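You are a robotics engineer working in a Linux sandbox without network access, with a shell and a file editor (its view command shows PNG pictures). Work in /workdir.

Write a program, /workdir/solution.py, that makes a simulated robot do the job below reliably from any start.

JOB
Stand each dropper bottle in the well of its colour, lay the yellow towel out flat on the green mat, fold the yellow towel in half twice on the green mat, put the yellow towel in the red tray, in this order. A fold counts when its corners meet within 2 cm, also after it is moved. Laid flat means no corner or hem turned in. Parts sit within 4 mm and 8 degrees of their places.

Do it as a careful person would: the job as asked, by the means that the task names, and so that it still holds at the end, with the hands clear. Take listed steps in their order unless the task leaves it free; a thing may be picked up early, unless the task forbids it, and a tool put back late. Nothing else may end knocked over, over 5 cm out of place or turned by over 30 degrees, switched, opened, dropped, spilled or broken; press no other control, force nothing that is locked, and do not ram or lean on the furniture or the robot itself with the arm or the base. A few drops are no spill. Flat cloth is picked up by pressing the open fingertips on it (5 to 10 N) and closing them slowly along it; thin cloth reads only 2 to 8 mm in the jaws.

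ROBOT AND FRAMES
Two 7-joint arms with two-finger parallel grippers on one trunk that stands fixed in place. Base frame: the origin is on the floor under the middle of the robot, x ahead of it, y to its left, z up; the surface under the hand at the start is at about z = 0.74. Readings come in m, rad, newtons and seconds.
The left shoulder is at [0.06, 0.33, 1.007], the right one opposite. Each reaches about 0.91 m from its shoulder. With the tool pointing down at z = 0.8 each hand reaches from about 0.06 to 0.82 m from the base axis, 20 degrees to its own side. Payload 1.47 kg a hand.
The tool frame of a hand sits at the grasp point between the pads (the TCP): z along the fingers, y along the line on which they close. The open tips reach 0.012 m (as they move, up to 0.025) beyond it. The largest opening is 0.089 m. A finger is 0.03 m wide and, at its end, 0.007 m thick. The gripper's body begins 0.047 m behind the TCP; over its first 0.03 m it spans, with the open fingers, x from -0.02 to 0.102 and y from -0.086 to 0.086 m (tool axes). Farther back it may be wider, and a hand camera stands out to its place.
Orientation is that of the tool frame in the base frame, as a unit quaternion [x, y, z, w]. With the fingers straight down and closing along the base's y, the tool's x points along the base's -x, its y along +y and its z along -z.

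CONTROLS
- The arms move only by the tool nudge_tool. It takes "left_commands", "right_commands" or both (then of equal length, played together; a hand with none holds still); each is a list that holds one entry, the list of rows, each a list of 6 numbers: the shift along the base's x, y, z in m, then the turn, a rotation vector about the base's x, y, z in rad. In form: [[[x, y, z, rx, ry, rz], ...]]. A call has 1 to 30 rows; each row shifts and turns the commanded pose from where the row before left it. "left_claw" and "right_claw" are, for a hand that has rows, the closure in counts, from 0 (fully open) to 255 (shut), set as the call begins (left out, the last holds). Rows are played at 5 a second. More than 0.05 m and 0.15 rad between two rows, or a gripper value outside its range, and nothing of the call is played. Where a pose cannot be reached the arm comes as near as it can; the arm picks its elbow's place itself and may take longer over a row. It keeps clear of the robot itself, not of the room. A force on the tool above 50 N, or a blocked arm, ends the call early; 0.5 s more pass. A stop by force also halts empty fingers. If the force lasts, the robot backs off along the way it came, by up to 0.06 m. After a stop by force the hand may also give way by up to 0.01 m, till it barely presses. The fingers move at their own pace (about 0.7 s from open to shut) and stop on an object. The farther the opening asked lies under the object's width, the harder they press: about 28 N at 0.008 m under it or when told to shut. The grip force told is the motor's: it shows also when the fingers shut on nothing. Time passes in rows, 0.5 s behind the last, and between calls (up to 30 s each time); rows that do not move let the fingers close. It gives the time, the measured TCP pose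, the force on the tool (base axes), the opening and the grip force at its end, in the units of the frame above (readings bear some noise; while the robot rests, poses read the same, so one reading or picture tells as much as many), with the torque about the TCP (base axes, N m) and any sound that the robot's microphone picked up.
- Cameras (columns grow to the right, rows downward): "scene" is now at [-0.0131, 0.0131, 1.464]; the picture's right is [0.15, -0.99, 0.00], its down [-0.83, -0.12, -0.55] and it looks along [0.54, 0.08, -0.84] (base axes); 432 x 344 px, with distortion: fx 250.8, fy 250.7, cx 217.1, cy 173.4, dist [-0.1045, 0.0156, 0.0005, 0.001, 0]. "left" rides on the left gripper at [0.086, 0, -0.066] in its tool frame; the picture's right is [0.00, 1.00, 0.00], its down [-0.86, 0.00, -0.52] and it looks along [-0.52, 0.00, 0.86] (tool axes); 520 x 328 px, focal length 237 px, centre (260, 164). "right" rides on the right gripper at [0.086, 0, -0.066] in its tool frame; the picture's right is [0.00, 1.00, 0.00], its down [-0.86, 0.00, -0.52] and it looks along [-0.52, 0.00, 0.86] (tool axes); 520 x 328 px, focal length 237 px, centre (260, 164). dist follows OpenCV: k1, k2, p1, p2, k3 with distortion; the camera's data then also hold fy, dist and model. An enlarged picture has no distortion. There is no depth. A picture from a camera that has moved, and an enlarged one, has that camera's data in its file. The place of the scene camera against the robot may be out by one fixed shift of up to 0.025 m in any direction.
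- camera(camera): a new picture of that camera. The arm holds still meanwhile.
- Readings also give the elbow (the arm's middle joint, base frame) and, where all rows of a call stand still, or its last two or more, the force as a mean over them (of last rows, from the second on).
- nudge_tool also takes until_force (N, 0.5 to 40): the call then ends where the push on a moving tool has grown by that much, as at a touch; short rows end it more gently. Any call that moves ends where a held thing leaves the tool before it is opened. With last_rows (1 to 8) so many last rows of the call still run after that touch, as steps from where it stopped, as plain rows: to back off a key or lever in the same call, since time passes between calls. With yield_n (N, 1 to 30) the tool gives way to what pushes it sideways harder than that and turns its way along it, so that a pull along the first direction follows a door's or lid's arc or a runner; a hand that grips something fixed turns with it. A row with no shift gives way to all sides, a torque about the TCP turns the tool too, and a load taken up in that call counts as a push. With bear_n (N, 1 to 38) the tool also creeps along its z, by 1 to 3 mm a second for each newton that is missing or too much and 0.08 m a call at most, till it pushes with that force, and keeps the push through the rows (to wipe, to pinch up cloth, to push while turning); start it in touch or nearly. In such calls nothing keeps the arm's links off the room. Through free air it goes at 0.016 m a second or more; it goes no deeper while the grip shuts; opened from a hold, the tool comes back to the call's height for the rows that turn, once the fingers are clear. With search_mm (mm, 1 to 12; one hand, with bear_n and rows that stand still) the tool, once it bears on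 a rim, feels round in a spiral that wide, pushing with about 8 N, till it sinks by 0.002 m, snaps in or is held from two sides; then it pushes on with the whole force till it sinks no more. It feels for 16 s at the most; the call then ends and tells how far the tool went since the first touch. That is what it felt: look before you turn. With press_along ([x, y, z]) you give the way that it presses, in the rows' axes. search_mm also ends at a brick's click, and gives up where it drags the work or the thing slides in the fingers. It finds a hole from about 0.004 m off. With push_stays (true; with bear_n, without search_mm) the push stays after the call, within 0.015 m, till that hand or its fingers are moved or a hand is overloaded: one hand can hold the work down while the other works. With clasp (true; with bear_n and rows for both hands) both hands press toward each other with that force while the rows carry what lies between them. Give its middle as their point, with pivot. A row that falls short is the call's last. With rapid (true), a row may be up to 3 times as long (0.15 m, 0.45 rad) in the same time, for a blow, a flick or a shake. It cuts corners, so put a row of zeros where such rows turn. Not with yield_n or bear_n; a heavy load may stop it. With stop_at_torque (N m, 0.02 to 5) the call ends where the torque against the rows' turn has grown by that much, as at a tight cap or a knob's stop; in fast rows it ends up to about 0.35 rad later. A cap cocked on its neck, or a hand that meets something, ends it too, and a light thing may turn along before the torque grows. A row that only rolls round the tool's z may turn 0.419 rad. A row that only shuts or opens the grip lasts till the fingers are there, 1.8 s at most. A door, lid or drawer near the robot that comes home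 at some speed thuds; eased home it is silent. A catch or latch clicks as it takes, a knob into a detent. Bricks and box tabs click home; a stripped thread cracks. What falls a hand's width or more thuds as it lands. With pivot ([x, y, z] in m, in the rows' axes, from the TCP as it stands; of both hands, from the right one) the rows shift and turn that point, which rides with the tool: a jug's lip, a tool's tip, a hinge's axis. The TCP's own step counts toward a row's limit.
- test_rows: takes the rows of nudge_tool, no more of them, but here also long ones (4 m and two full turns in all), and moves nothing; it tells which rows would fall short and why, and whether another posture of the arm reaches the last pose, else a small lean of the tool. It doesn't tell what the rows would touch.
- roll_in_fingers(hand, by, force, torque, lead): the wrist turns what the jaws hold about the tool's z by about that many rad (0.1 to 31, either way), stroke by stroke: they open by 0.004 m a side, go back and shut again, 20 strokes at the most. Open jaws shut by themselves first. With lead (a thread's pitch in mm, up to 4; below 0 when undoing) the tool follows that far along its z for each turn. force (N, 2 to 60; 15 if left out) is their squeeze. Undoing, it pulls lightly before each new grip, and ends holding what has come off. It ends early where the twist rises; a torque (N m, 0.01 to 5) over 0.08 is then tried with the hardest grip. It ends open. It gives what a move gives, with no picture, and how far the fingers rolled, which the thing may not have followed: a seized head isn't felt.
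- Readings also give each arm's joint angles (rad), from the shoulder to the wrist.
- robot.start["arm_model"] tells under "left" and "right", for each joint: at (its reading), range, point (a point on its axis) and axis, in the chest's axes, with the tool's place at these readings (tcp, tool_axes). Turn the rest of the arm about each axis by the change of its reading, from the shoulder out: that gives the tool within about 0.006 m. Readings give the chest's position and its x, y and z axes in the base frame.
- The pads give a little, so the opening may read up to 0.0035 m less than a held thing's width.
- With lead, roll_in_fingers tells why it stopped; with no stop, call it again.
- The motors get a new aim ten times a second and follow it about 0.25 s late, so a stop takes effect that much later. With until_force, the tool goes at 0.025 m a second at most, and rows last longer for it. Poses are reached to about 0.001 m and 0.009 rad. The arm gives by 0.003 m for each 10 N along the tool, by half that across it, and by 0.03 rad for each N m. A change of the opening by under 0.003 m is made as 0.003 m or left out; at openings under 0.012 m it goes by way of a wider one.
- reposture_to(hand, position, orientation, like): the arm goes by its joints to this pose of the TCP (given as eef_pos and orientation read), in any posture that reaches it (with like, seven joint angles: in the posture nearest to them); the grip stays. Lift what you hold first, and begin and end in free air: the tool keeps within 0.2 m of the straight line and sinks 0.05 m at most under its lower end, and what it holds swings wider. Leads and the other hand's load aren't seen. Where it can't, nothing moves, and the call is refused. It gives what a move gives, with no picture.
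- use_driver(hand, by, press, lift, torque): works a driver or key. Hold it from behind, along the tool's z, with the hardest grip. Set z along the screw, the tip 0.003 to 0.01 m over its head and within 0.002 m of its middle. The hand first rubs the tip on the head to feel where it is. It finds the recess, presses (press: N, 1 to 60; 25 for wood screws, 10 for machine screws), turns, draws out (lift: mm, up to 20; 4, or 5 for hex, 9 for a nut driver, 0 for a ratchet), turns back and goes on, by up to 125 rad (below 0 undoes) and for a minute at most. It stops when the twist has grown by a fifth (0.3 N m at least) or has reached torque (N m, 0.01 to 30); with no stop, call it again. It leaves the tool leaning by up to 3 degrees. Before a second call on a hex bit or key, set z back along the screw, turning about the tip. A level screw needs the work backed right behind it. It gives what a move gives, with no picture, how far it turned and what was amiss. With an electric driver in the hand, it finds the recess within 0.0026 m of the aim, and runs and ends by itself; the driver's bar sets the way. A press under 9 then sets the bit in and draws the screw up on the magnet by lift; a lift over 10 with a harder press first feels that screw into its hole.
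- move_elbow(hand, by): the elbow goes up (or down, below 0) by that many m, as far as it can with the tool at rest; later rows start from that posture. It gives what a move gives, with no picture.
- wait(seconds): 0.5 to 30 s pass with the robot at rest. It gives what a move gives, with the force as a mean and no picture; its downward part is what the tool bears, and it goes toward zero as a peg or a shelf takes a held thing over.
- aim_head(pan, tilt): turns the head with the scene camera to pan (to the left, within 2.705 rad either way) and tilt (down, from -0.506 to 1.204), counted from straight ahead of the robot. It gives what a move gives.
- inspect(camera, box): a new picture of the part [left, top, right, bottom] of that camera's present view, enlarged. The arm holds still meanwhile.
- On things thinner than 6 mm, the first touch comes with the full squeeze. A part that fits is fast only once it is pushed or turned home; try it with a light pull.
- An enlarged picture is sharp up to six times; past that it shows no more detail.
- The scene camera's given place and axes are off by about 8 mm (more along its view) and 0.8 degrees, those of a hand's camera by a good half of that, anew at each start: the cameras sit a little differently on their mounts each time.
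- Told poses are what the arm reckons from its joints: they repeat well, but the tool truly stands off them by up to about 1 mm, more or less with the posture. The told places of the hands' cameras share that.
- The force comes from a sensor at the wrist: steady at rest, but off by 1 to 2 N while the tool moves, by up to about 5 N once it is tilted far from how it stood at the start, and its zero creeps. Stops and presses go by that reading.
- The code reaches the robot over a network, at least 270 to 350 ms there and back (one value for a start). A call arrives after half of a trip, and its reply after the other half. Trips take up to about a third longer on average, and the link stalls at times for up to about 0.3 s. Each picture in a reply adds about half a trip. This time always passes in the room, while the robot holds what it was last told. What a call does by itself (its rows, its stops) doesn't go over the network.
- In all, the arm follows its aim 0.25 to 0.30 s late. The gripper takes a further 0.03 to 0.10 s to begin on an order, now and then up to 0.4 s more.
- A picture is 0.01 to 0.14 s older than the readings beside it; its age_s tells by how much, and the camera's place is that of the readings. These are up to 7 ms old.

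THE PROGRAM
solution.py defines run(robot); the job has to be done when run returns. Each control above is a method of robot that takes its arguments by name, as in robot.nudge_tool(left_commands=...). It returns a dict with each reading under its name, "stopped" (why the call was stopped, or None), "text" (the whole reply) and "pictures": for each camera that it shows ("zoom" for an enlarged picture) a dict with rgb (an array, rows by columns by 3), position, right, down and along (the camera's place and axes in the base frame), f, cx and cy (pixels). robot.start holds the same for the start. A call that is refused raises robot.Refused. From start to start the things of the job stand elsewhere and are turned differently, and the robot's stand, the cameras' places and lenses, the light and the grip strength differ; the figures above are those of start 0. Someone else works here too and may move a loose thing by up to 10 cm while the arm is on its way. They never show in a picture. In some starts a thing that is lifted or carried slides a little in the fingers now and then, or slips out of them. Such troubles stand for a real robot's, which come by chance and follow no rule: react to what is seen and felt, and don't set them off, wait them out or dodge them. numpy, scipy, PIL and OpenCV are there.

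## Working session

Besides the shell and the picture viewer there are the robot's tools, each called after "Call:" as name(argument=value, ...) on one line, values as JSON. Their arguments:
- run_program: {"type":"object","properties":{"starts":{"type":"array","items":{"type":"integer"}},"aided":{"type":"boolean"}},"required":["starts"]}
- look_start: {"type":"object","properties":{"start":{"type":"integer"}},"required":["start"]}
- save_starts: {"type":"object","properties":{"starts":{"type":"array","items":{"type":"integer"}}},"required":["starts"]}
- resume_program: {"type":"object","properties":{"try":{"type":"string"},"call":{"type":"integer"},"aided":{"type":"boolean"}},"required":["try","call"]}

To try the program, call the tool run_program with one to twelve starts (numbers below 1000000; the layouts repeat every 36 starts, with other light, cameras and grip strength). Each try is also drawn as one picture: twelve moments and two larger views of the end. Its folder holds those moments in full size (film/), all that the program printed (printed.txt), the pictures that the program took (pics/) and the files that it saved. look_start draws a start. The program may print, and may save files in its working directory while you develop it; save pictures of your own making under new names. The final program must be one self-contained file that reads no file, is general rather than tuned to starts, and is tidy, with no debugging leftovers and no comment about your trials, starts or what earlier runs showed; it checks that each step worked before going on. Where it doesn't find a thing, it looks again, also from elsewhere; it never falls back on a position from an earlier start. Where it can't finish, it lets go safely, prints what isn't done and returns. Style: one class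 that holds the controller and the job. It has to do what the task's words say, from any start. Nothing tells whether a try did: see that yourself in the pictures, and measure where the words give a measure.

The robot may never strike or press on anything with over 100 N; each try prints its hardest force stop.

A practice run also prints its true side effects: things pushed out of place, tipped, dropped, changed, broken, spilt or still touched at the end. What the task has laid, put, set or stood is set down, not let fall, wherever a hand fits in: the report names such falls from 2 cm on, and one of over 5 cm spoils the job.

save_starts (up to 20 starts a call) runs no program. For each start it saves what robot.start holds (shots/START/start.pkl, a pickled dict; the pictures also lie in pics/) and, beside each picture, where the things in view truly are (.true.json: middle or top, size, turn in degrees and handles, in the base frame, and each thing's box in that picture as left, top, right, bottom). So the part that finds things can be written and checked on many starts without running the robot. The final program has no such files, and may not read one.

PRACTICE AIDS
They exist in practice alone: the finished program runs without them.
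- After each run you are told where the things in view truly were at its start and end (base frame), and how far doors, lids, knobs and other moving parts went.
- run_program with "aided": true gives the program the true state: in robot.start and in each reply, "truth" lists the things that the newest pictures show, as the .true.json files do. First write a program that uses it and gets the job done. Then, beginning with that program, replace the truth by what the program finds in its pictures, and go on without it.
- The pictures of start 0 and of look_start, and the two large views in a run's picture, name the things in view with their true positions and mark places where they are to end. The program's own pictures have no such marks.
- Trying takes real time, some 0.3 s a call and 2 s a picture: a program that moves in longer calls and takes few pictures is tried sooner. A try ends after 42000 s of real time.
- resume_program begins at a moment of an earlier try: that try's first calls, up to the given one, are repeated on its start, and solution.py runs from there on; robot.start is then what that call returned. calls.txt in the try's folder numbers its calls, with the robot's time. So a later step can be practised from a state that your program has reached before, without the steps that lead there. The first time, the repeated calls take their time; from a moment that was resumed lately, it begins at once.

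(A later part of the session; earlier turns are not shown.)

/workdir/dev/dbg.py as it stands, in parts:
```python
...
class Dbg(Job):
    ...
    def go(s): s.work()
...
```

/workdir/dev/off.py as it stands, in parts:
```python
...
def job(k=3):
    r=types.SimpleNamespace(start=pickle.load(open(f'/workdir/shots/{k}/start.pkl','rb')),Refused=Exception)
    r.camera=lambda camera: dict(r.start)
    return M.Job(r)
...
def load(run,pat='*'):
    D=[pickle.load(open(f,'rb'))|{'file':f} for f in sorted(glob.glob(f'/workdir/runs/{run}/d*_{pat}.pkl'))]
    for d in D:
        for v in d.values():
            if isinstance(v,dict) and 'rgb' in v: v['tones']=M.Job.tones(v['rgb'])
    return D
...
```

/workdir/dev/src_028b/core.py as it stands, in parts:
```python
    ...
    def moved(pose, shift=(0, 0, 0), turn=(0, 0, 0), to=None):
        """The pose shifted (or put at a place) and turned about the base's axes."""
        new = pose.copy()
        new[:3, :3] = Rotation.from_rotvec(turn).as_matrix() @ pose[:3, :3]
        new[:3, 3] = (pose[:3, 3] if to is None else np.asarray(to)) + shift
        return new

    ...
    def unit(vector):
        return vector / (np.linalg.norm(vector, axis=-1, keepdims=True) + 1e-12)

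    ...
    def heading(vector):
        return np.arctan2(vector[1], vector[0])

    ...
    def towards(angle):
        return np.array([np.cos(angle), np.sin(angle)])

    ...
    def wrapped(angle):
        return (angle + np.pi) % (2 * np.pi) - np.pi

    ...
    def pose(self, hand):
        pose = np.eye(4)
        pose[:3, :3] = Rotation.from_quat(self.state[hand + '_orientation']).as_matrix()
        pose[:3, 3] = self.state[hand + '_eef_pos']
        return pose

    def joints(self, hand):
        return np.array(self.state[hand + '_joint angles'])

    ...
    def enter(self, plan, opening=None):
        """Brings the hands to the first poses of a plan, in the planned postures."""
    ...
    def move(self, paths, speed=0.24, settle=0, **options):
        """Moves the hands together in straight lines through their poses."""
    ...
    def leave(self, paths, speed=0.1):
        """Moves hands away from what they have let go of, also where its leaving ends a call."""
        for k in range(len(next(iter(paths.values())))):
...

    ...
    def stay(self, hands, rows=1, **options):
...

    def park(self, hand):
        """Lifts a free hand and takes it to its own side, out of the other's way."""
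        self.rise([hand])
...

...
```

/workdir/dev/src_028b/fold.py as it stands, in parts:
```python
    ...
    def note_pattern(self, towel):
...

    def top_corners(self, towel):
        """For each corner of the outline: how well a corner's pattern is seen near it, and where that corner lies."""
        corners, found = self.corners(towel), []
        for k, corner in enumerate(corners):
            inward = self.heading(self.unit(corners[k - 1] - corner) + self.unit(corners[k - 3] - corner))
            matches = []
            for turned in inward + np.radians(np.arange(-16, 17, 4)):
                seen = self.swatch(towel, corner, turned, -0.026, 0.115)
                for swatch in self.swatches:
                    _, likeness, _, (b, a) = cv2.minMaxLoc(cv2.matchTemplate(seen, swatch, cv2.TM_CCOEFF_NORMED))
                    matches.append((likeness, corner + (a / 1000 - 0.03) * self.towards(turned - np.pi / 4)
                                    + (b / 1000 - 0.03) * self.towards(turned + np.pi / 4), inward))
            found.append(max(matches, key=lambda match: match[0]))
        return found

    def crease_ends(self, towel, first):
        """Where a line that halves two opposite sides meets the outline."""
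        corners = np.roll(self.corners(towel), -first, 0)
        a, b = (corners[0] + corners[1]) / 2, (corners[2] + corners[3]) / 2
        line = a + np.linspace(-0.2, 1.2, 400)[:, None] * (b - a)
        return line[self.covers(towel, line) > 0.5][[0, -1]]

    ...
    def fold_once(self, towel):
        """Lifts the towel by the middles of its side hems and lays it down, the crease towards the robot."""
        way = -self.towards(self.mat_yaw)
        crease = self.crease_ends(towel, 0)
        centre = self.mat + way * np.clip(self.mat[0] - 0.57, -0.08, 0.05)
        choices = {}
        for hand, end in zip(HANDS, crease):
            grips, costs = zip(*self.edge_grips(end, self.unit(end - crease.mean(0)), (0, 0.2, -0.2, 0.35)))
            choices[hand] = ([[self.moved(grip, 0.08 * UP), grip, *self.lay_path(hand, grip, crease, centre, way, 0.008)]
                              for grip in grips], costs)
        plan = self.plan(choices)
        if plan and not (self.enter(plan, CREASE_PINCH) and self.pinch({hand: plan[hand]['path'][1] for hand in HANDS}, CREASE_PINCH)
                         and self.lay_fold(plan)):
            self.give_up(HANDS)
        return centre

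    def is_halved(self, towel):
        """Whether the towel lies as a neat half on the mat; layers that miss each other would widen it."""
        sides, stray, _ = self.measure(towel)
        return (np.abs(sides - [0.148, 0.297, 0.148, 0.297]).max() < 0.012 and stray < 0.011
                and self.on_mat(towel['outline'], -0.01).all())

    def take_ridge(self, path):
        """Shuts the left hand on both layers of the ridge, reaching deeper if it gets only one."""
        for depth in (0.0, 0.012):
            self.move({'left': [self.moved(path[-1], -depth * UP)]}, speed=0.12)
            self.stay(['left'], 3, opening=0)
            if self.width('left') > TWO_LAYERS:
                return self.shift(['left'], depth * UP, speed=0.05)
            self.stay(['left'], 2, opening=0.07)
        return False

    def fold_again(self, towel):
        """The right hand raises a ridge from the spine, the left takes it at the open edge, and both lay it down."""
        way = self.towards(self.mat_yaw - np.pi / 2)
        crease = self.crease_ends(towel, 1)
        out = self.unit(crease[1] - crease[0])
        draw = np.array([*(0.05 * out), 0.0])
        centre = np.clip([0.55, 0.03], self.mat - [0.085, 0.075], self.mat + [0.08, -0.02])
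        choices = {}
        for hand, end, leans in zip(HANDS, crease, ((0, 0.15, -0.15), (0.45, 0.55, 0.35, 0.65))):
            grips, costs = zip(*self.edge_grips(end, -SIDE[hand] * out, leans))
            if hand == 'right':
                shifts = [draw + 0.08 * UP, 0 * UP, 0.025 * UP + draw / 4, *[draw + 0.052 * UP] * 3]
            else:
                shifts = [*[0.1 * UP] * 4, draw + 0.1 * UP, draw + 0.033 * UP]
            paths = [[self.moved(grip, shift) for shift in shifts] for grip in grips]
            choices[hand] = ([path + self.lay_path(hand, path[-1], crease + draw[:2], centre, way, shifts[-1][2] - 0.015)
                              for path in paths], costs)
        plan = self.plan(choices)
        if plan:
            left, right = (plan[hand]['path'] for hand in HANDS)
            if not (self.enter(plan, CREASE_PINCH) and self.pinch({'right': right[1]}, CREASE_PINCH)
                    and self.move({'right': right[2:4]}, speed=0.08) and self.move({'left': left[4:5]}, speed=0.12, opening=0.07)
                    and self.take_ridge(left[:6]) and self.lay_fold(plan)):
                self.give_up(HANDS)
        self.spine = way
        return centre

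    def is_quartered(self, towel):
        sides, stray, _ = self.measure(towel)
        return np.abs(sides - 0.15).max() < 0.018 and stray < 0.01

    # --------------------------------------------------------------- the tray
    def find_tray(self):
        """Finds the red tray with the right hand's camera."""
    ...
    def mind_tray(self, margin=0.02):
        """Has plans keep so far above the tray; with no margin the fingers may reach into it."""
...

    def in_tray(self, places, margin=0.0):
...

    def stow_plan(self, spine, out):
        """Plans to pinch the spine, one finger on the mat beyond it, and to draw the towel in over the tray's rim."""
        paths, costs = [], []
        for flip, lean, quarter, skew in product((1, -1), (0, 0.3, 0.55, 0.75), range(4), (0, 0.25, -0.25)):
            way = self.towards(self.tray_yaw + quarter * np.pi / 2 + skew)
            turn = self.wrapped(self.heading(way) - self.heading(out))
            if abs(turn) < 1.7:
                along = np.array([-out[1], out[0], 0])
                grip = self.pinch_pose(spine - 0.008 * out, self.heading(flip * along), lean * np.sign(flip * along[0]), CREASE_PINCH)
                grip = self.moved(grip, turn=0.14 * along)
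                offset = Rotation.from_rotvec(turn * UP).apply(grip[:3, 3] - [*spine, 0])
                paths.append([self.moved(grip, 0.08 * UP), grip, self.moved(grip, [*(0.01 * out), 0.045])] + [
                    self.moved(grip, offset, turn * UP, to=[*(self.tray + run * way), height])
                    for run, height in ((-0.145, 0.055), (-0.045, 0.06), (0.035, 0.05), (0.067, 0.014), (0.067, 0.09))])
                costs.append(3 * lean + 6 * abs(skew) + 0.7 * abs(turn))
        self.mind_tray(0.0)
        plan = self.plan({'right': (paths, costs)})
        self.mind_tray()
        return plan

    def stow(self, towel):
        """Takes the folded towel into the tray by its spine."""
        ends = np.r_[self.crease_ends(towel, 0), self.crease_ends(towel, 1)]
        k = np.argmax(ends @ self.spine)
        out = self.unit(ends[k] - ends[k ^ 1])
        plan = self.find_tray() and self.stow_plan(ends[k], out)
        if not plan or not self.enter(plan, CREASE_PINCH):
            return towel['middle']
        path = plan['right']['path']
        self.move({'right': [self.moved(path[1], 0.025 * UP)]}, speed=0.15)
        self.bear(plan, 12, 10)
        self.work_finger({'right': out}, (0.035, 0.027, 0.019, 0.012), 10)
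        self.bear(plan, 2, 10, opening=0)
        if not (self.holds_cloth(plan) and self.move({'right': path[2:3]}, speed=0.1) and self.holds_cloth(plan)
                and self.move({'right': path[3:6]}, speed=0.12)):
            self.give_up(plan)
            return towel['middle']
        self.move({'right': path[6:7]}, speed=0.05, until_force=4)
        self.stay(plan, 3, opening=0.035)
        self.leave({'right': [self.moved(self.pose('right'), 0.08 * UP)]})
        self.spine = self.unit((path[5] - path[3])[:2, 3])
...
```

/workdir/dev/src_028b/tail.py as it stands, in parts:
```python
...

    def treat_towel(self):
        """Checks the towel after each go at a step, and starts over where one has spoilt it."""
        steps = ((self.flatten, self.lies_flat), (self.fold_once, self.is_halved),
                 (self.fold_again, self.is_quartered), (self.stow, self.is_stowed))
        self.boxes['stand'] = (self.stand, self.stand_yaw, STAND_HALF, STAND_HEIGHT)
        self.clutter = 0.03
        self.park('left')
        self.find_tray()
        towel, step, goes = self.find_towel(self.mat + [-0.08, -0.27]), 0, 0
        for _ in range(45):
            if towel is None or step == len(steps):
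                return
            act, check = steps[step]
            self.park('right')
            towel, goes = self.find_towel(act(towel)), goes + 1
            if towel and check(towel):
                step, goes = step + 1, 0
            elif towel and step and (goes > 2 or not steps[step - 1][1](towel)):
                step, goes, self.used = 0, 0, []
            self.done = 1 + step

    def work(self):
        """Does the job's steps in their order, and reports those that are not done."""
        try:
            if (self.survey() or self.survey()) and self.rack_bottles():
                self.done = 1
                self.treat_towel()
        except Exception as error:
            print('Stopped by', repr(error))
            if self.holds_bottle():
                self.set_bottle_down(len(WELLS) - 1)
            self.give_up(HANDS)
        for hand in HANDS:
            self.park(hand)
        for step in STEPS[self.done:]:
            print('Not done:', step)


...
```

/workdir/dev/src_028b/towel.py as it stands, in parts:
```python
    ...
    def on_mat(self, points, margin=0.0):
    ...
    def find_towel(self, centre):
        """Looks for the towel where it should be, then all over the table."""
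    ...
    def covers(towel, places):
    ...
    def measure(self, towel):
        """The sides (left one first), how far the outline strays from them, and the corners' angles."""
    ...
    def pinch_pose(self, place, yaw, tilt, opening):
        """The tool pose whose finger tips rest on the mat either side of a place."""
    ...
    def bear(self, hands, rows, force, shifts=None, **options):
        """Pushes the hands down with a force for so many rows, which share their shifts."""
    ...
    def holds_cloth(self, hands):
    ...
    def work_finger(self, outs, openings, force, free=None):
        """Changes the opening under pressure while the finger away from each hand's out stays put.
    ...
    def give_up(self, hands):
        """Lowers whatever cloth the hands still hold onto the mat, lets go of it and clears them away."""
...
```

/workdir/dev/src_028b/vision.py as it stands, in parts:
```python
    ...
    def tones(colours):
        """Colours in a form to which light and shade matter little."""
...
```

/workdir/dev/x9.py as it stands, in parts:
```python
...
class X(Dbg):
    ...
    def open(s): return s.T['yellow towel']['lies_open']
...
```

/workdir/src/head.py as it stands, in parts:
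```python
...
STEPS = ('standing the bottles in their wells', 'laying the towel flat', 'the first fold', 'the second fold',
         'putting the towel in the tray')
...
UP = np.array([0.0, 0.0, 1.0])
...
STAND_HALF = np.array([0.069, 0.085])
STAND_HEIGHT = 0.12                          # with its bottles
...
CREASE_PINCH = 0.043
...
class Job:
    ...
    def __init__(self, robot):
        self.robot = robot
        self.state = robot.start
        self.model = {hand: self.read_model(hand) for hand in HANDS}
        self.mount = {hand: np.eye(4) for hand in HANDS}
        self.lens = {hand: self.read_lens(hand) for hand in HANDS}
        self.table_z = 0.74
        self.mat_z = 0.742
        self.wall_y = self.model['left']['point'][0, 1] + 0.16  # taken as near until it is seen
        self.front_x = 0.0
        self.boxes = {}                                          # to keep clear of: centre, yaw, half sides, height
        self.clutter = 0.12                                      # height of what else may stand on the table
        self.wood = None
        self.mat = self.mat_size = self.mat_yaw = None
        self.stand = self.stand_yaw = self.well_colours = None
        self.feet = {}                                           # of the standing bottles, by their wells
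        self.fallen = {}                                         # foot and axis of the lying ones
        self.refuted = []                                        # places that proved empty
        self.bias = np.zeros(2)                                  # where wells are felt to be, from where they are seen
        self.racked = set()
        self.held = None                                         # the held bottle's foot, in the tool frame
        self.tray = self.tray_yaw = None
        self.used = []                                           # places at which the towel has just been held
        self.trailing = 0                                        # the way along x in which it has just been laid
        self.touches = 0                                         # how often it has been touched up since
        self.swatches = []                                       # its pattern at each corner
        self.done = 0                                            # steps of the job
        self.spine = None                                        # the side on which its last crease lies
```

```bash
cd /workdir/dev; cat tx.py; cat tt.py; cat ../src/vision.py; sed -n 1,200p ../src/survey.py | head -60
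```

```text
from off import *
import time
run=sys.argv[1]
for k in sys.argv[2:]:
    D=load(f'{run}_start{k}','towel'); j=job(int(k)%36); last=None; have=False
    for d in D:
        j.mat,j.mat_size,j.mat_yaw,j.mat_z,j.wall_y=d['geo']; j.mount=d['mount']; t=d['towel']; t['picture']['tones']=j.tones(t['picture']['rgb']); t.setdefault('height',j.mat_z+0.002)
        C=np.array(d['truth']['yellow towel']['own_corners'])
        if last is not None and np.abs(C-last).max()<0.001: continue
        last=C
        if t['area']>0.084: j.note_pattern(t); have=True; continue
        sd=j.measure(t)[0]; G=np.sort(np.linalg.norm(C[:,None]-C,axis=2)[np.triu_indices(4,1)])
        if not have or G[1]>0.04: continue
        t0=time.time(); F=j.top_corners(t); out=[]
        for like,p,inw in F:
            if like>0.45:
                ex=t['outline'][(t['outline']@j.towards(inw+np.pi+np.radians([-25,0,25]))).argmax(0)]; P=np.r_[ex,[p]]
                near=C[np.linalg.norm(C[:,:2]-p,axis=1)<0.05]
                out.append(f"like {like:.2f} err {np.linalg.norm(C[:,:2]-p,axis=1).min()*1000:.0f} est {np.linalg.norm(P[:,None]-P,axis=2).max()*1000:.0f} true {np.linalg.norm(near[:,None]-near,axis=2).max(initial=0)*1000:.0f}")
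        print(k,d['n'],np.round([f[0] for f in F],2),' | '.join(out),f'{time.time()-t0:.1f}s')
"folded views: python3 tt.py run k k .."
from off import *
ims=[]
for k in sys.argv[2:]:
    D=load(f'{sys.argv[1]}_start{k}'); j=job(int(k)%36); seen=False
    for i,d in enumerate(D):
        if 'towel' not in d: continue
        T=d['truth'].get('yellow towel',{}); C=np.array(T['own_corners']); g=np.linalg.norm(C[:,None]-C,axis=2).max()
        if g>0.05 or (seen is not False and np.abs(C-seen).max()<0.001): continue
        seen=C
        j.mat,j.mat_size,j.mat_yaw,j.mat_z,j.wall_y=d['geo']; j.mount=d['mount']; t=d['towel']
        c=t['middle']; h=0.115; n=460
        pts=j.grid(c,h,0.0005,j.mat_z+0.008); im=np.nan_to_num(j.sample(t['picture'],pts))[::-1,::-1,::-1].astype(np.uint8)[:n,:n].copy()
        P=lambda p: (int(round(n-1-(p[1]-pts[0,0,1])*2000)),int(round(n-1-(p[0]-pts[0,0,0])*2000)))
        for r,q in enumerate(np.argsort(-C[:,2])): cv2.circle(im,P(C[q]),2,[(0,0,255),(255,0,255),(255,255,0),(255,0,0)][r],-1)
        cv2.putText(im,f"{k} n{d['n']} gap {g*1000:.0f} z{np.round(np.sort(-C[:,2])*-1000-742).astype(int).tolist()}",(3,14),0,0.5,(255,255,255),1); ims.append(im)
        if sum(1 for x in ims)>40: break
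    ims=ims
show(ims[:int(os.environ.get('N',16))],4,1)
if os.environ.get('G'):
    G=[cv2.resize(bgr(d['pic']),(460,290)) for d in load(os.environ['G'],'grip')][:4]
    show(ims[:8]+[np.vstack([g,np.zeros((170,460,3),np.uint8)]) for g in G],4,1)

    # ----------------------------------------------------------------- vision

    def shoot(self, camera, box=None):
        """A new picture, with its camera's told frame (right, down, along, place)."""
        if box is None:
            picture = self.call('camera', camera=camera)['pictures'][camera]
        else:
            picture = self.call('inspect', camera=camera, box=[int(v) for v in box])['pictures']['zoom']
        told = np.eye(4)
        told[:3, :3] = Rotation.from_matrix(
            np.column_stack([picture[key] for key in ('right', 'down', 'along')])).as_matrix()
        told[:3, 3] = picture['position']
        return dict(picture, told=told, camera=camera, tones=self.tones(picture['rgb']))

    def eye(self, picture):
        """Where the picture's camera truly stood."""
        return picture['told'] @ self.mount.get(picture['camera'], np.eye(4))

    def project(self, picture, points):
        eye = self.eye(picture)
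        local = (np.asarray(points) - eye[:3, 3]) @ eye[:3, :3]
        flat = local[..., :2] / np.maximum(local[..., 2:], 1e-3)
        if 'dist' in picture:
            radius = np.minimum((flat ** 2).sum(-1, keepdims=True), 3.0)
            flat = flat * (1 + picture['dist'][0] * radius + picture['dist'][1] * radius ** 2)
        return flat * picture['f'] + [picture['cx'] - 0.5, picture['cy'] - 0.5]

    def cast(self, picture, pixels, height):
        """Where the rays through pixels of an undistorted picture meet a level plane."""
        eye = self.eye(picture)
        flat = (np.asarray(pixels, float) - [picture['cx'] - 0.5, picture['cy'] - 0.5]) / picture['f']
        rays = np.concatenate([flat, np.ones(flat.shape[:-1] + (1,))], -1) @ eye[:3, :3].T
        return eye[:3, 3] + rays * (height - eye[2, 3]) / rays[..., 2:]

    def sample(self, picture, points, layer='rgb'):
        """The picture's colours or tones at points in space; NaN where it does not show them."""
        image = np.asarray(picture[layer], np.float32)
        pixels = self.project(picture, points).astype(np.float32)
        grid = pixels.reshape(-1, pixels.shape[-2], 2)
        values = cv2.remap(image, grid[..., 0], grid[..., 1], cv2.INTER_LINEAR,
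                           borderMode=cv2.BORDER_CONSTANT, borderValue=(np.nan,) * 4)
        return values.reshape(pixels.shape[:-1] + image.shape[2:])

    @staticmethod
    def tones(colours):
        """Colours in a form to which light and shade matter little."""
        logs = np.log(np.maximum(np.float32(colours), 0) + 8)
        return logs - 0.65 * logs.mean(-1, keepdims=True)

    def in_sight(self, picture, points):
        """Which points a hand camera's plain picture shows clear of its rim and the open fingers."""
        u, v = np.moveaxis(self.project(picture, points) - [picture['cx'], picture['cy']], -1, 0)
        return ((np.abs(u) < picture['cx'] - 4) & (np.abs(v) < picture['cy'] - 4)
                & ((v < 0.18 * picture['f']) | (np.abs(u) < 0.3 * picture['f'])))

    @staticmethod
    def grid(centre, half, cell, height):
        """Points of a level raster: rows run along x, columns along y."""
        half = np.broadcast_to(half, 2)
        x, y = (centre[k] + np.arange(-half[k], half[k], cell) for k in (0, 1))
        return np.stack([*np.meshgrid(x, y, indexing='ij'), np.full((len(x), len(y)), height)], -1)

    def vantage(self, target, distance, yaw, tilt):
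        """The tool pose whose camera has the target in the clear part of its view."""
        pose = self.frame(target, yaw, tilt)
        sight = np.array([-np.sin(SIGHT), 0, np.cos(SIGHT)])
        return self.moved(pose, -pose[:3, :3] @ (CAMERA_AT + distance * sight))

    def look_at(self, hand, target, distance, yaws=(0.0,), tilts=(SIGHT,)):
        """Aims a hand's camera, preferring the yaws and tilts named first."""
        choices = list(product(enumerate(yaws), enumerate(tilts)))
        poses = [self.vantage(target, distance, yaw, tilt) for (_, yaw), (_, tilt) in choices]
        return self.travel(hand, poses, [0.4 * (i + j) for (i, _), (j, _) in choices], opening=JAW_SPAN)

    def enlarge(self, hand, points):
        """An enlarged picture of the part of a hand camera's view that holds the points."""
        lens = self.lens[hand]
        told = self.pose(hand) @ lens['told']
        pixels = self.project(dict(lens, told=told), points).reshape(-1, 2)
        size = np.array(lens['rgb'].shape[1::-1])
        half = size * np.clip((np.ptp(pixels, axis=0) / size).max() / 2, 1 / 12, 1 / 2)
        middle = np.clip((pixels.min(0) + pixels.max(0)) / 2, half, size - half)
        return self.shoot(hand, [*(middle - half), *(middle + half)])

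    def read_lens(self, hand):
        """A hand camera's data, with its told frame in the tool's."""
        picture = self.shoot(hand)
        return dict(picture, told=np.linalg.inv(self.pose(hand)) @ picture['told'])

    # ----------------------------------------------------------------- survey

    @staticmethod
    def ratio(colours, a, b):
        """How much one colour channel outweighs another, from -1 to 1."""
        return (colours[..., a] - colours[..., b]) / (colours[..., a] + colours[..., b] + 6)

    @staticmethod
    def largest(mask):
        """The largest patch of a mask, its holes filled."""
        labels, count = ndimage.label(mask)
        if not count:
            return mask
        return ndimage.binary_fill_holes(labels == 1 + np.argmax(np.bincount(labels.ravel())[1:]))

    @staticmethod
    def rectangle(points):
        """Centre, sides and yaw (within 45 degrees) of the least rectangle around points."""
        centre, sides, angle = cv2.minAreaRect(np.float32(points[:, :2] * 1000))
        quarters = round(angle / 90)
        sides = sides[::-1] if quarters % 2 else sides
        return np.array(centre) / 1000, np.array(sides) / 1000, np.radians(angle - 90 * quarters)

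    def spot_mat(self, picture):
        """Finds the mat roughly."""
        points = self.grid([0.6, 0.1], [0.55, 0.7], 0.004, self.mat_z)
        colours = self.sample(picture, points)
        green = (self.ratio(colours, GREEN, RED) > 0.12) & (self.ratio(colours, GREEN, BLUE) > -0.02)
        green = self.largest(ndimage.binary_opening(ndimage.binary_closing(green), iterations=3))
        if green.sum() * 0.004 ** 2 < 0.04:
            return False
        self.mat, self.mat_size, self.mat_yaw = self.rectangle(points[green])
        return True

    def mat_edges(self, picture, reach):
        """Pixels on the mat's four edges, and for each the number of its edge."""
        found, sides = [], []
        across = np.arange(-reach - 0.006, reach + 0.006, 0.0005)
        for side in range(4):
            out = self.towards(self.mat_yaw + side * np.pi / 2)
            along = np.linspace(-0.47, 0.47, 30)[:, None] * self.mat_size[1 - side % 2] * [-out[1], out[0]]
            places = (self.mat + along)[:, None] + (self.mat_size[side % 2] / 2 + across)[:, None] * out
            points = np.concatenate([places, np.full(places.shape[:2] + (1,), self.mat_z)], -1)
            for line, colours in zip(points, self.sample(picture, points)):
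                green = np.nan_to_num(self.ratio(colours, GREEN, RED))
                k = 12 + np.argmax(np.convolve(green, np.repeat([-1, 1], 12), 'valid')[:-1])
                inner, outer = colours[k - 12:k - 6].mean(0), colours[k + 6:k + 12].mean(0)
                if (self.ratio(inner, GREEN, RED) > 0.1 and outer[RED] > 1.5 * inner[RED]
                        and -0.25 < self.ratio(outer, GREEN, RED) < -0.02):
                    share = (outer[RED] - colours[k - 6:k + 6, RED]) / (outer[RED] - inner[RED])
                    offset = np.clip(share, 0, 1).sum() - 6.5
                    found.append(self.project(picture, line[k] + offset * (line[1] - line[0])))
                    sides.append(side)
        return np.reshape(found, (-1, 2)), np.array(sides, int)

    def calibrate(self, pictures):
        """Fits the mat and how the hand cameras truly sit to the mat's edges in all pictures."""
        def adopt(values):
            self.mat, self.mat_size, self.mat_yaw, self.mat_z = values[:2], values[2:4], values[4], values[5]
```

```bash
cd /workdir/dev; timeout 500 python3 tx.py 2>&1 | head -60
```

```text
Traceback (most recent call last):
  File "/workdir/dev/tx.py", line 3, in <module>
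    run=sys.argv[1]
        ~~~~~~~~^^^
IndexError: list index out of range
```

```bash
cd /workdir/dev; timeout 500 python3 tx.py 028 0 1 4 17 18 24 3 22 2>&1 | head -60; python3 tt.py 028 0 1 4 17 18 24
```

```text
0 329 [0.39 0.92 0.93 0.34] like 0.92 err 8 est 8 true 21 | like 0.93 err 2 est 4 true 2 0.7s
0 360 [0.38 0.87 0.37 0.41] like 0.87 err 7 est 13 true 25 0.6s
0 387 [0.4  0.84 0.43 0.38] like 0.84 err 8 est 11 true 24 0.6s
1 164 [0.4  0.87 0.86 0.33] like 0.87 err 2 est 9 true 5 | like 0.86 err 2 est 4 true 3 0.5s
1 192 [0.39 0.84 0.33 0.33] like 0.84 err 1 est 7 true 12 0.6s
1 219 [0.37 0.82 0.33 0.37] like 0.82 err 1 est 6 true 7 0.6s
4 451 [0.38 0.88 0.87 0.38] like 0.88 err 2 est 3 true 4 | like 0.87 err 1 est 4 true 12 0.6s
4 478 [0.4  0.87 0.38 0.37] like 0.87 err 2 est 17 true 15 0.6s
4 505 [0.39 0.88 0.36 0.4 ] like 0.88 err 2 est 32 true 30 0.6s
17 389 [0.38 0.93 0.94 0.43] like 0.93 err 2 est 3 true 4 | like 0.94 err 3 est 5 true 5 0.6s
17 418 [0.34 0.91 0.39 0.39] like 0.91 err 4 est 6 true 20 0.6s
17 445 [0.36 0.9  0.4  0.36] like 0.90 err 3 est 14 true 13 0.7s
18 239 [0.46 0.96 0.88 0.5 ] like 0.46 err 157 est 28 true 0 | like 0.96 err 1 est 4 true 3 | like 0.88 err 1 est 3 true 4 | like 0.50 err 176 est 36 true 0 0.6s
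18 267 [0.47 0.93 0.36 0.42] like 0.47 err 150 est 29 true 0 | like 0.93 err 0 est 4 true 15 0.6s
18 296 [0.37 0.92 0.34 0.42] like 0.92 err 3 est 24 true 23 0.6s
24 421 [0.37 0.91 0.94 0.33] like 0.91 err 2 est 7 true 7 | like 0.94 err 1 est 4 true 3 0.7s
24 450 [0.37 0.88 0.37 0.35] like 0.88 err 1 est 17 true 19 0.7s
24 477 [0.31 0.78 0.38 0.33] like 0.78 err 3 est 22 true 23 0.6s
22 329 [0.42 0.9  0.81 0.43] like 0.90 err 4 est 3 true 6 | like 0.81 err 3 est 4 true 9 0.6s
22 357 [0.41 0.89 0.32 0.33] like 0.89 err 4 est 18 true 19 0.6s
22 379 [0.36 0.38 0.39 0.43]  0.6s
```

View /workdir/dev/v.png

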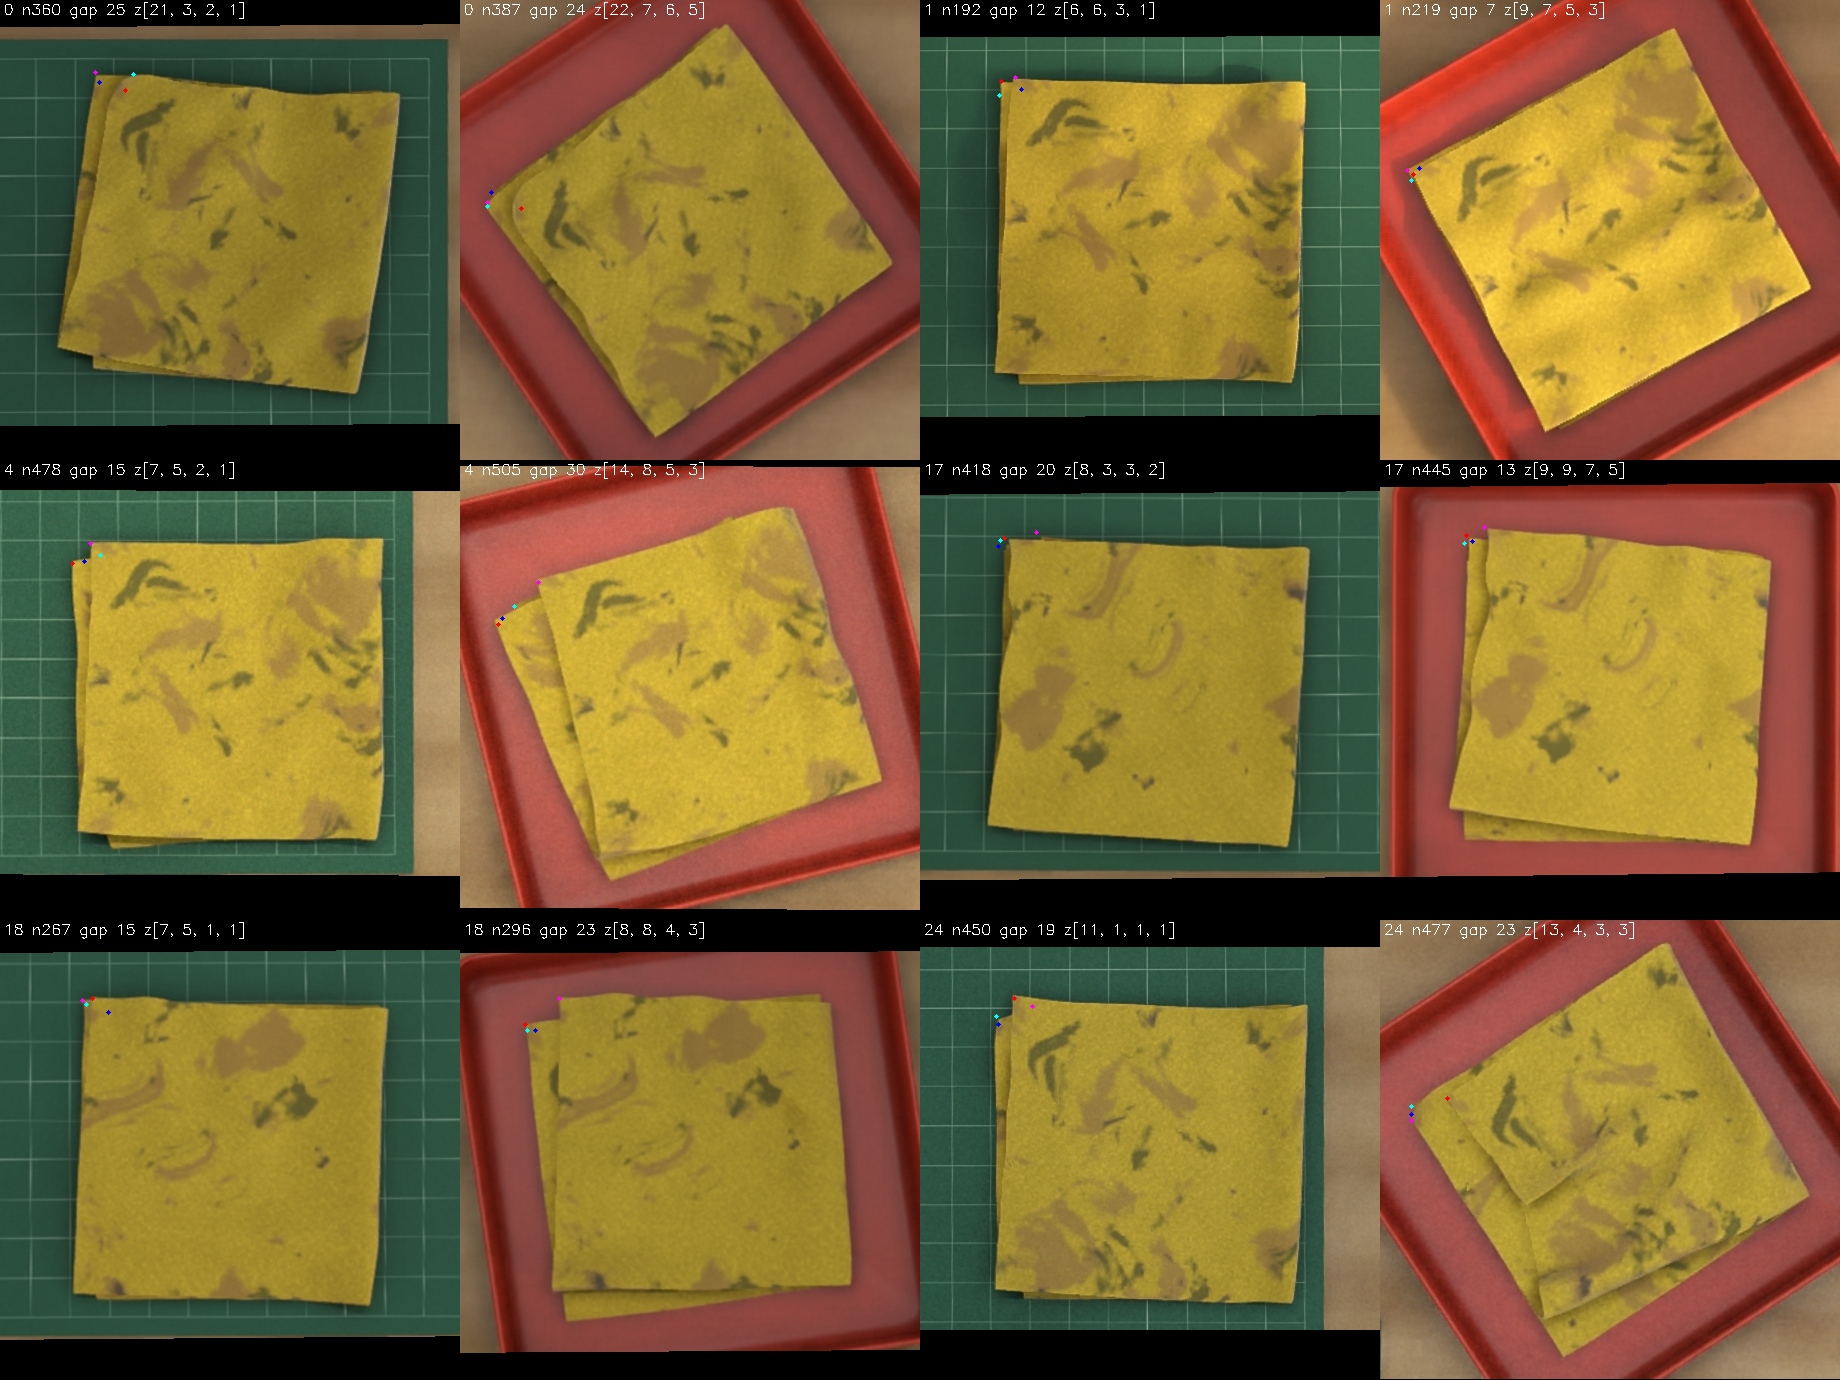

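```bash
cd /workdir/dev; cat > w.py <<'E'
import re,sys
for k in (0,1,4,17,18,24):
    L=open(f'/workdir/runs/028_start{k}/log.txt').read()
    n=int(re.search(r'\[(\d+) [^\]]*\] STOW',L).group(1))
    out=[]
    for l in open(f'/workdir/runs/028_start{k}/joints.txt'):
        i,c,st,kw=eval(l)
        if n<i<n+32 and c=='nudge_tool' and 'right_commands' in kw and st['right_width']<0.05:
            out.append(f"w{st['right_width']*1000:.1f} z{(st['right_eef_pos'][2]-.742)*1000:.0f} F{st['right_ft_force'][2]:.0f}")
    print(k,re.findall(r'lean.*',L),' | '.join(out[-13:]))
E
python3 w.py; cat lg.sh
```

```text
0 ['lean 0.00 way -57'] w43.3 z104 F0 | w43.3 z49 F0 | w44.1 z27 F10 | w36.5 z27 F11 | w26.2 z27 F9 | w17.5 z27 F9 | w14.1 z27 F7 | w7.6 z29 F11 | w4.2 z62 F-0 | w4.2 z74 F-0 | w4.6 z40 F3 | w35.3 z39 F-0 | w35.3 z117 F-0
1 ['lean 0.54 way -61'] w42.8 z106 F0 | w42.8 z52 F1 | w43.9 z31 F10 | w36.1 z31 F11 | w28.1 z31 F8 | w17.7 z31 F8 | w12.9 z31 F7 | w6.0 z30 F11 | w3.7 z67 F-0 | w3.7 z77 F0 | w3.7 z42 F1 | w34.7 z42 F1 | w34.5 z121 F-0
4 ['lean 0.54 way -76'] w42.9 z106 F1 | w42.9 z52 F1 | w43.5 z31 F10 | w35.9 z31 F11 | w27.3 z31 F9 | w18.4 z31 F9 | w12.4 z30 F8 | w10.8 z30 F9 | w10.5 z68 F1 | w10.5 z79 F1 | w10.5 z42 F1 | w35.1 z42 F1 | w35.1 z122 F1
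17 ['lean 0.54 way -90'] w42.8 z108 F-0 | w42.8 z53 F-0 | w43.9 z30 F10 | w36.0 z31 F10 | w27.9 z31 F9 | w17.7 z31 F6 | w11.2 z30 F8 | w6.1 z30 F10 | w3.7 z67 F-0 | w3.7 z77 F-0 | w3.7 z43 F-0 | w34.7 z43 F-0 | w34.7 z123 F-0
18 ['lean 0.74 way -82'] w42.4 z107 F-0 | w42.4 z51 F-0 | w42.8 z31 F9 | w35.9 z30 F11 | w27.9 z30 F8 | w19.5 z30 F8 | w10.7 z29 F7 | w6.7 z29 F11 | w4.4 z65 F-0 | w4.4 z77 F-0 | w4.4 z41 F-0 | w35.3 z41 F-0 | w35.3 z120 F-0
24 ['lean 0.30 way -57'] w43.2 z108 F0 | w43.2 z53 F0 | w44.4 z29 F10 | w36.8 z30 F14 | w30.0 z30 F15 | w18.0 z31 F0 | w9.2 z29 F5 | w4.4 z29 F11 | w3.2 z67 F-0 | w3.2 z78 F0 | w3.2 z42 F1 | w35.2 z42 F1 | w35.2 z121 F0
#!/bin/bash
# compact log: lg.sh RUN k...
r=$1; shift
for k in "$@"; do echo "== $k"; grep -v '^   (\|^   plan' /workdir/runs/${r}_start$k/log.txt | awk '/DONE/{print;exit}{print}' | sed -E 's/^\[([0-9]+) t=[0-9]+ r=[0-9]+\]/\1/; s/seen area/see/; s/ F\[[^]]*\]//g; s/, /,/g; s/pinch True calls [0-9]+/p/; s/ top [0-9.]+//; s/stray /s/; s/blunt /b/' | sed -E "s/np.float64//g; s/array//g; s/\{.name.*//" | cut -c1-${W:-150}; done
```

```bash
cd /workdir; cp -r src dev/src_028c; python3 - <<'E'
p='src/fold.py'; s=open(p).read()
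a=s.index("    def top_corners(self, towel):"); b=s.index("    def crease_ends(")
s=s[:a]+'''    def loose_corners(self, towel):
        """The corners of a folded towel's top layer, found by their pattern.

        Each has its place, the heading from it into the towel, the tip of the layers
        under it, and the widest gap among the layers' corners that can be seen.
        """
        corners, line, found = self.corners(towel), towel['outline'], []
        for k, corner in enumerate(corners):
            inward = self.heading(self.unit(corners[k - 1] - corner) + self.unit(corners[k - 3] - corner))
            best, place = 0.62, None
            for turned in inward + np.radians(np.arange(-16, 17, 4)):
                seen = self.swatch(towel, corner, turned, -0.026, 0.115)
                for swatch in self.swatches:
                    _, likeness, _, cell = cv2.minMaxLoc(cv2.matchTemplate(seen, swatch, cv2.TM_CCOEFF_NORMED))
                    if likeness > best:
                        best, place = likeness, corner + self.towards(turned + np.radians([45, -45])) @ np.subtract(cell, 30) / 1000
            if place is not None:
                tips = line[(line @ self.towards(inward + np.radians([155, 180, 205]))).argmax(0)]
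                found.append(dict(place=place, inward=inward, tip=tips[cdist([place], tips).argmax()],
                                  gap=cdist([place, *tips], tips).max()))
        return found

    def corners_meet(self, towel, count):
        gaps = [corner['gap'] for corner in self.loose_corners(towel)]
        return len(gaps) == count and max(gaps) < (0.014 if self.goes < 3 else 0.018)

'''+s[b:]
s=s.replace('''        way = -self.towards(self.mat_yaw)
''','''        self.note_pattern(towel)
        way = -self.towards(self.mat_yaw)
''')
s=s.replace('''        return (np.abs(sides - [0.148, 0.297, 0.148, 0.297]).max() < 0.012 and stray < 0.011
                and self.on_mat(towel['outline'], -0.01).all())''','''        return (np.abs(sides - [0.148, 0.297, 0.148, 0.297]).max() < 0.012 and stray < 0.011
                and self.on_mat(towel['outline'], -0.01).all() and self.corners_meet(towel, 2))''')
s=s.replace('''        self.spine = way
        return centre

    def is_quartered(self, towel):
        sides, stray, _ = self.measure(towel)
        return np.abs(sides - 0.15).max() < 0.018 and stray < 0.01
''','''        return centre

    def is_quartered(self, towel):
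        """Whether the towel lies folded twice, neatly or not."""
        sides, stray, _ = self.measure(towel)
        return np.abs(sides - 0.15).max() < 0.025 and stray < 0.02 and len(self.loose_corners(towel)) == 1

    def is_folded(self, towel):
        return self.is_quartered(towel) and self.corners_meet(towel, 1)

    def spine(self, towel, share):
        """A place on the second crease, a share of its length from its open end, and the way out from there."""
        corner, = self.loose_corners(towel)
        corners = self.corners(towel)
        _, a, b, _ = np.roll(corners[::-1], -cdist([corner['place']], corners[::-1]).argmin(), 0)[[0, 3, 2, 1]]
        out = self.towards(corner['inward'] + np.pi / 4)
        line = a + share * (b - a) + np.linspace(-0.04, 0.03, 141)[:, None] * out
        return line[self.covers(towel, line) > 0.5][-1], out

    def straddles(self, place, out, opening):
        """Pinch poses at a place that close along out, leaning more and more towards the robot, and their costs."""
        along = np.array([-out[1], out[0]])
        return [(self.pinch_pose(place, self.heading(flip * along), lean * np.sign(flip * along[0]), opening), 3 * lean)
                for flip, lean in product((1, -1), (0, 0.3, 0.55, 0.75, 0.9))]

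    def neaten(self, towel):
        """One finger lays the spine down and pins it, while the other strokes the top layer out."""
        spine, out = self.spine(towel, 0.3)
        grips, costs = zip(*self.straddles(spine - 0.045 * out, out, 0.055))
        self.mind_tray(-0.012)
        plan = self.plan({'right': ([[self.moved(grip, [*(aside * out), height]) for aside, height
                                      in ((0.02, 0.08), (0.02, 0.026), (0, 0.011), (0, 0.08))] for grip in grips], costs)})
        self.mind_tray()
        if plan and self.enter(plan, 0.055):
            free = self.state
            if self.move({'right': plan['right']['path'][1:3]}, speed=0.08):
                self.bear(plan, 6, 8)
                self.work_finger({'right': -out}, (0.063, 0.071, 0.079, 0.087), 8, free)
            self.leave({'right': [self.moved(self.pose('right'), 0.08 * UP)]})
        return towel['middle']
''')
a=s.index("    def stow_plan(")
s=s[:a]+'''    def stow_plan(self, spine, out):
        """Plans to pinch the spine, one finger on the mat beyond it, and to draw the towel in over the tray's rim."""
        paths, costs = [], []
        for (grip, cost), quarter, skew in product(self.straddles(spine - 0.008 * out, out, CREASE_PINCH), range(4), (0, 0.25, -0.25)):
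            way = self.towards(self.tray_yaw + quarter * np.pi / 2 + skew)
            turn = self.wrapped(self.heading(way) - self.heading(out))
            if abs(turn) < 1.7:
                grip = self.moved(grip, turn=0.1 * np.array([-out[1], out[0], 0]))
                offset = Rotation.from_rotvec(turn * UP).apply(grip[:3, 3] - [*spine, 0])
                paths.append([self.moved(grip, 0.08 * UP), grip, self.moved(grip, [*(0.01 * out), 0.045])] + [
                    self.moved(grip, offset, turn * UP, to=[*(self.tray + run * way), height])
                    for run, height in ((-0.145, 0.055), (-0.045, 0.06), (0.035, 0.05), (0.067, 0.014), (0.067, 0.09))])
                costs.append(cost + 6 * abs(skew) + 0.7 * abs(turn))
        self.mind_tray(0.0)
        plan = self.plan({'right': (paths, costs)})
        self.mind_tray()
        return plan

    def stow(self, towel):
        """Takes the folded towel into the tray by its spine."""
        spine, out = self.spine(towel, 0.5)
        plan = self.find_tray() and self.stow_plan(spine, out)
        if not plan or not self.enter(plan, CREASE_PINCH):
            return towel['middle']
        path = plan['right']['path']
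        self.move({'right': [self.moved(path[1], 0.025 * UP)]}, speed=0.15)
        self.bear(plan, 12, 10)
        self.work_finger({'right': out}, (0.035, 0.027, 0.019, 0.012), 10)
        self.bear(plan, 2, 10, opening=0)
        if not (self.holds_cloth(plan) and self.move({'right': path[2:3]}, speed=0.1) and self.holds_cloth(plan)
                and self.move({'right': path[3:6]}, speed=0.12)):
            self.give_up(plan)
            return towel['middle']
        self.move({'right': path[6:7]}, speed=0.05, until_force=4)
        self.stay(plan, 3, opening=0.035)
        self.leave({'right': [self.moved(self.pose('right'), 0.08 * UP)]})
        self.find_tray()
        return self.tray

    def awaits_tray(self, towel):
        return self.is_folded(towel) and not self.is_stowed(towel)

    def is_stowed(self, towel):
        return self.is_folded(towel) and self.in_tray(towel['outline'], -0.003)
'''
s=s.replace("""        _, a, b, _ = np.roll(corners[::-1], -cdist([corner['place']], corners[::-1]).argmin(), 0)[[0, 3, 2, 1]]
""","""        _, a, b, _ = np.roll(corners, -cdist([corner['place']], corners).argmin(), 0)
""")
open(p,'w').write(s)
p='src/head.py'; s=open(p).read()
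s=s.replace("""        self.spine = None                                        # the side on which its last crease lies
""","""        self.goes = 0                                            # at the step at hand
""")
open(p,'w').write(s)
p='src/tail.py'; s=open(p).read()
a=s.index("    def treat_towel("); b=s.index("    def work(")
s=s[:a]+'''    def next_go(self, towel):
        """Counts a step that the towel shows done, and gives the action that suits it; None once all are done.

        A towel that suits none of a step's actions, or has had enough goes at it, is spread anew.
        """
        goals = {1: self.lies_flat, 2: self.is_halved, 3: self.is_folded, 4: self.is_stowed}
        actions = {2: [(self.lies_flat, self.fold_once)],
                   3: [(self.is_halved, self.fold_again), (self.is_quartered, self.neaten)],
                   4: [(self.is_folded, self.stow), (self.is_quartered, self.neaten)]}
        if goals[self.done](towel):
            self.done, self.goes = self.done + 1, 0
        if self.done == len(STEPS):
            return None
        for suits, action in actions.get(self.done, []):
            if self.goes < 4 and suits(towel):
                self.goes += 1
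                return action
        if self.done > 1:
            self.done, self.used = 1, []
        return self.flatten

    def treat_towel(self):
        """Works on the towel, looking at it after each go."""
        self.boxes['stand'] = (self.stand, self.stand_yaw, STAND_HALF, STAND_HEIGHT)
        self.clutter = 0.03
        self.park('left')
        self.find_tray()
        towel = self.find_towel(self.mat + [-0.08, -0.27])
        for _ in range(45):
            action = towel and self.next_go(towel)
            if not action:
                return
            self.park('right')
            towel = self.find_towel(action(towel))

'''+s[b:]
open(p,'w').write(s)
s=open('src/fold.py').read().replace('''    def awaits_tray(self, towel):
        return self.is_folded(towel) and not self.is_stowed(towel)

''','')
open('src/fold.py','w').write(s)
E
python3 dev/build.py; cd dev; cat > tx.py <<'E'
from off import *
import time
run=sys.argv[1]
for k in sys.argv[2:]:
    D=load(f'{run}_start{k}','towel'); j=job(int(k)%36); last=None; have=False
    for d in D:
        j.mat,j.mat_size,j.mat_yaw,j.mat_z,j.wall_y=d['geo']; j.mount=d['mount']; t=d['towel']; t['picture']['tones']=j.tones(t['picture']['rgb']); t.setdefault('height',j.mat_z+0.002)
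        C=np.array(d['truth']['yellow towel']['own_corners'])
        if last is not None and np.abs(C-last).max()<0.001: continue
        last=C
        if t['area']>0.084: j.note_pattern(t); have=True; continue
        sd=j.measure(t)[0]; G=np.sort(np.linalg.norm(C[:,None]-C,axis=2)[np.triu_indices(4,1)])
        if not have or G[1]>0.04: continue
        F=j.loose_corners(t); out=[]
        for c in F:
            p=c['place']; near=C[np.linalg.norm(C[:,:2]-p,axis=1)<0.05]
            out.append(f"err {np.linalg.norm(C[:,:2]-p,axis=1).min()*1000:.0f} est {c['gap']*1000:.0f} true {np.linalg.norm(near[:,None]-near,axis=2).max(initial=0)*1000:.0f}")
        q=j.is_quartered(t)
        print(k,d['n'],' | '.join(out),j.is_halved(t),q,q and np.round([j.spine(t,.5)[0]-t['middle'],j.spine(t,.3)[0]-t['middle'],j.spine(t,.5)[1]],3).tolist())
E
python3 tx.py 028 0 1 4 17 18 24 22
```

```text
0 329 err 8 est 8 true 21 | err 2 est 4 true 2 True False False
0 360 err 7 est 13 true 25 False True [[-0.007, -0.077], [0.023, -0.082], [-0.103, -0.995]]
0 387 err 8 est 11 true 24 False True [[0.045, -0.062], [0.069, -0.045], [0.595, -0.804]]
1 164 err 2 est 9 true 5 | err 2 est 4 true 3 True False False
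1 192 err 1 est 7 true 12 False True [[-0.0, -0.077], [0.03, -0.078], [-0.008, -1.0]]
1 219 err 1 est 6 true 7 False True [[0.036, -0.066], [0.063, -0.053], [0.468, -0.884]]
4 451 err 2 est 3 true 4 | err 1 est 4 true 12 True False False
4 478 err 2 est 17 true 15 False True [[0.001, -0.077], [0.031, -0.078], [0.043, -0.999]]
4 505 err 2 est 32 true 30 False True [[0.024, -0.073], [0.052, -0.065], [0.386, -0.923]]
17 389 err 2 est 3 true 4 | err 3 est 5 true 5 True False False
17 418 err 4 est 6 true 20 False True [[-0.003, -0.075], [0.027, -0.079], [-0.052, -0.999]]
17 445 err 3 est 14 true 13 False True [[-0.006, -0.076], [0.023, -0.079], [-0.043, -0.999]]
18 239 err 1 est 4 true 3 | err 1 est 3 true 4 True False False
18 267 err 0 est 4 true 15 False True [[-0.003, -0.076], [0.027, -0.077], [-0.037, -0.999]]
18 296 err 3 est 24 true 23 False True [[0.006, -0.077], [0.035, -0.074], [0.116, -0.993]]
24 421 err 2 est 7 true 7 | err 1 est 4 true 3 True False False
24 450 err 1 est 17 true 19 False True [[-0.001, -0.078], [0.029, -0.079], [-0.044, -0.999]]
24 477 err 3 est 22 true 23 False True [[0.041, -0.064], [0.066, -0.05], [0.531, -0.847]]
22 329 err 4 est 3 true 6 | err 3 est 4 true 9 True False False
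22 357 err 4 est 18 true 19 False True [[0.0, -0.077], [0.03, -0.077], [0.017, -1.0]]
22 379  False False False
```

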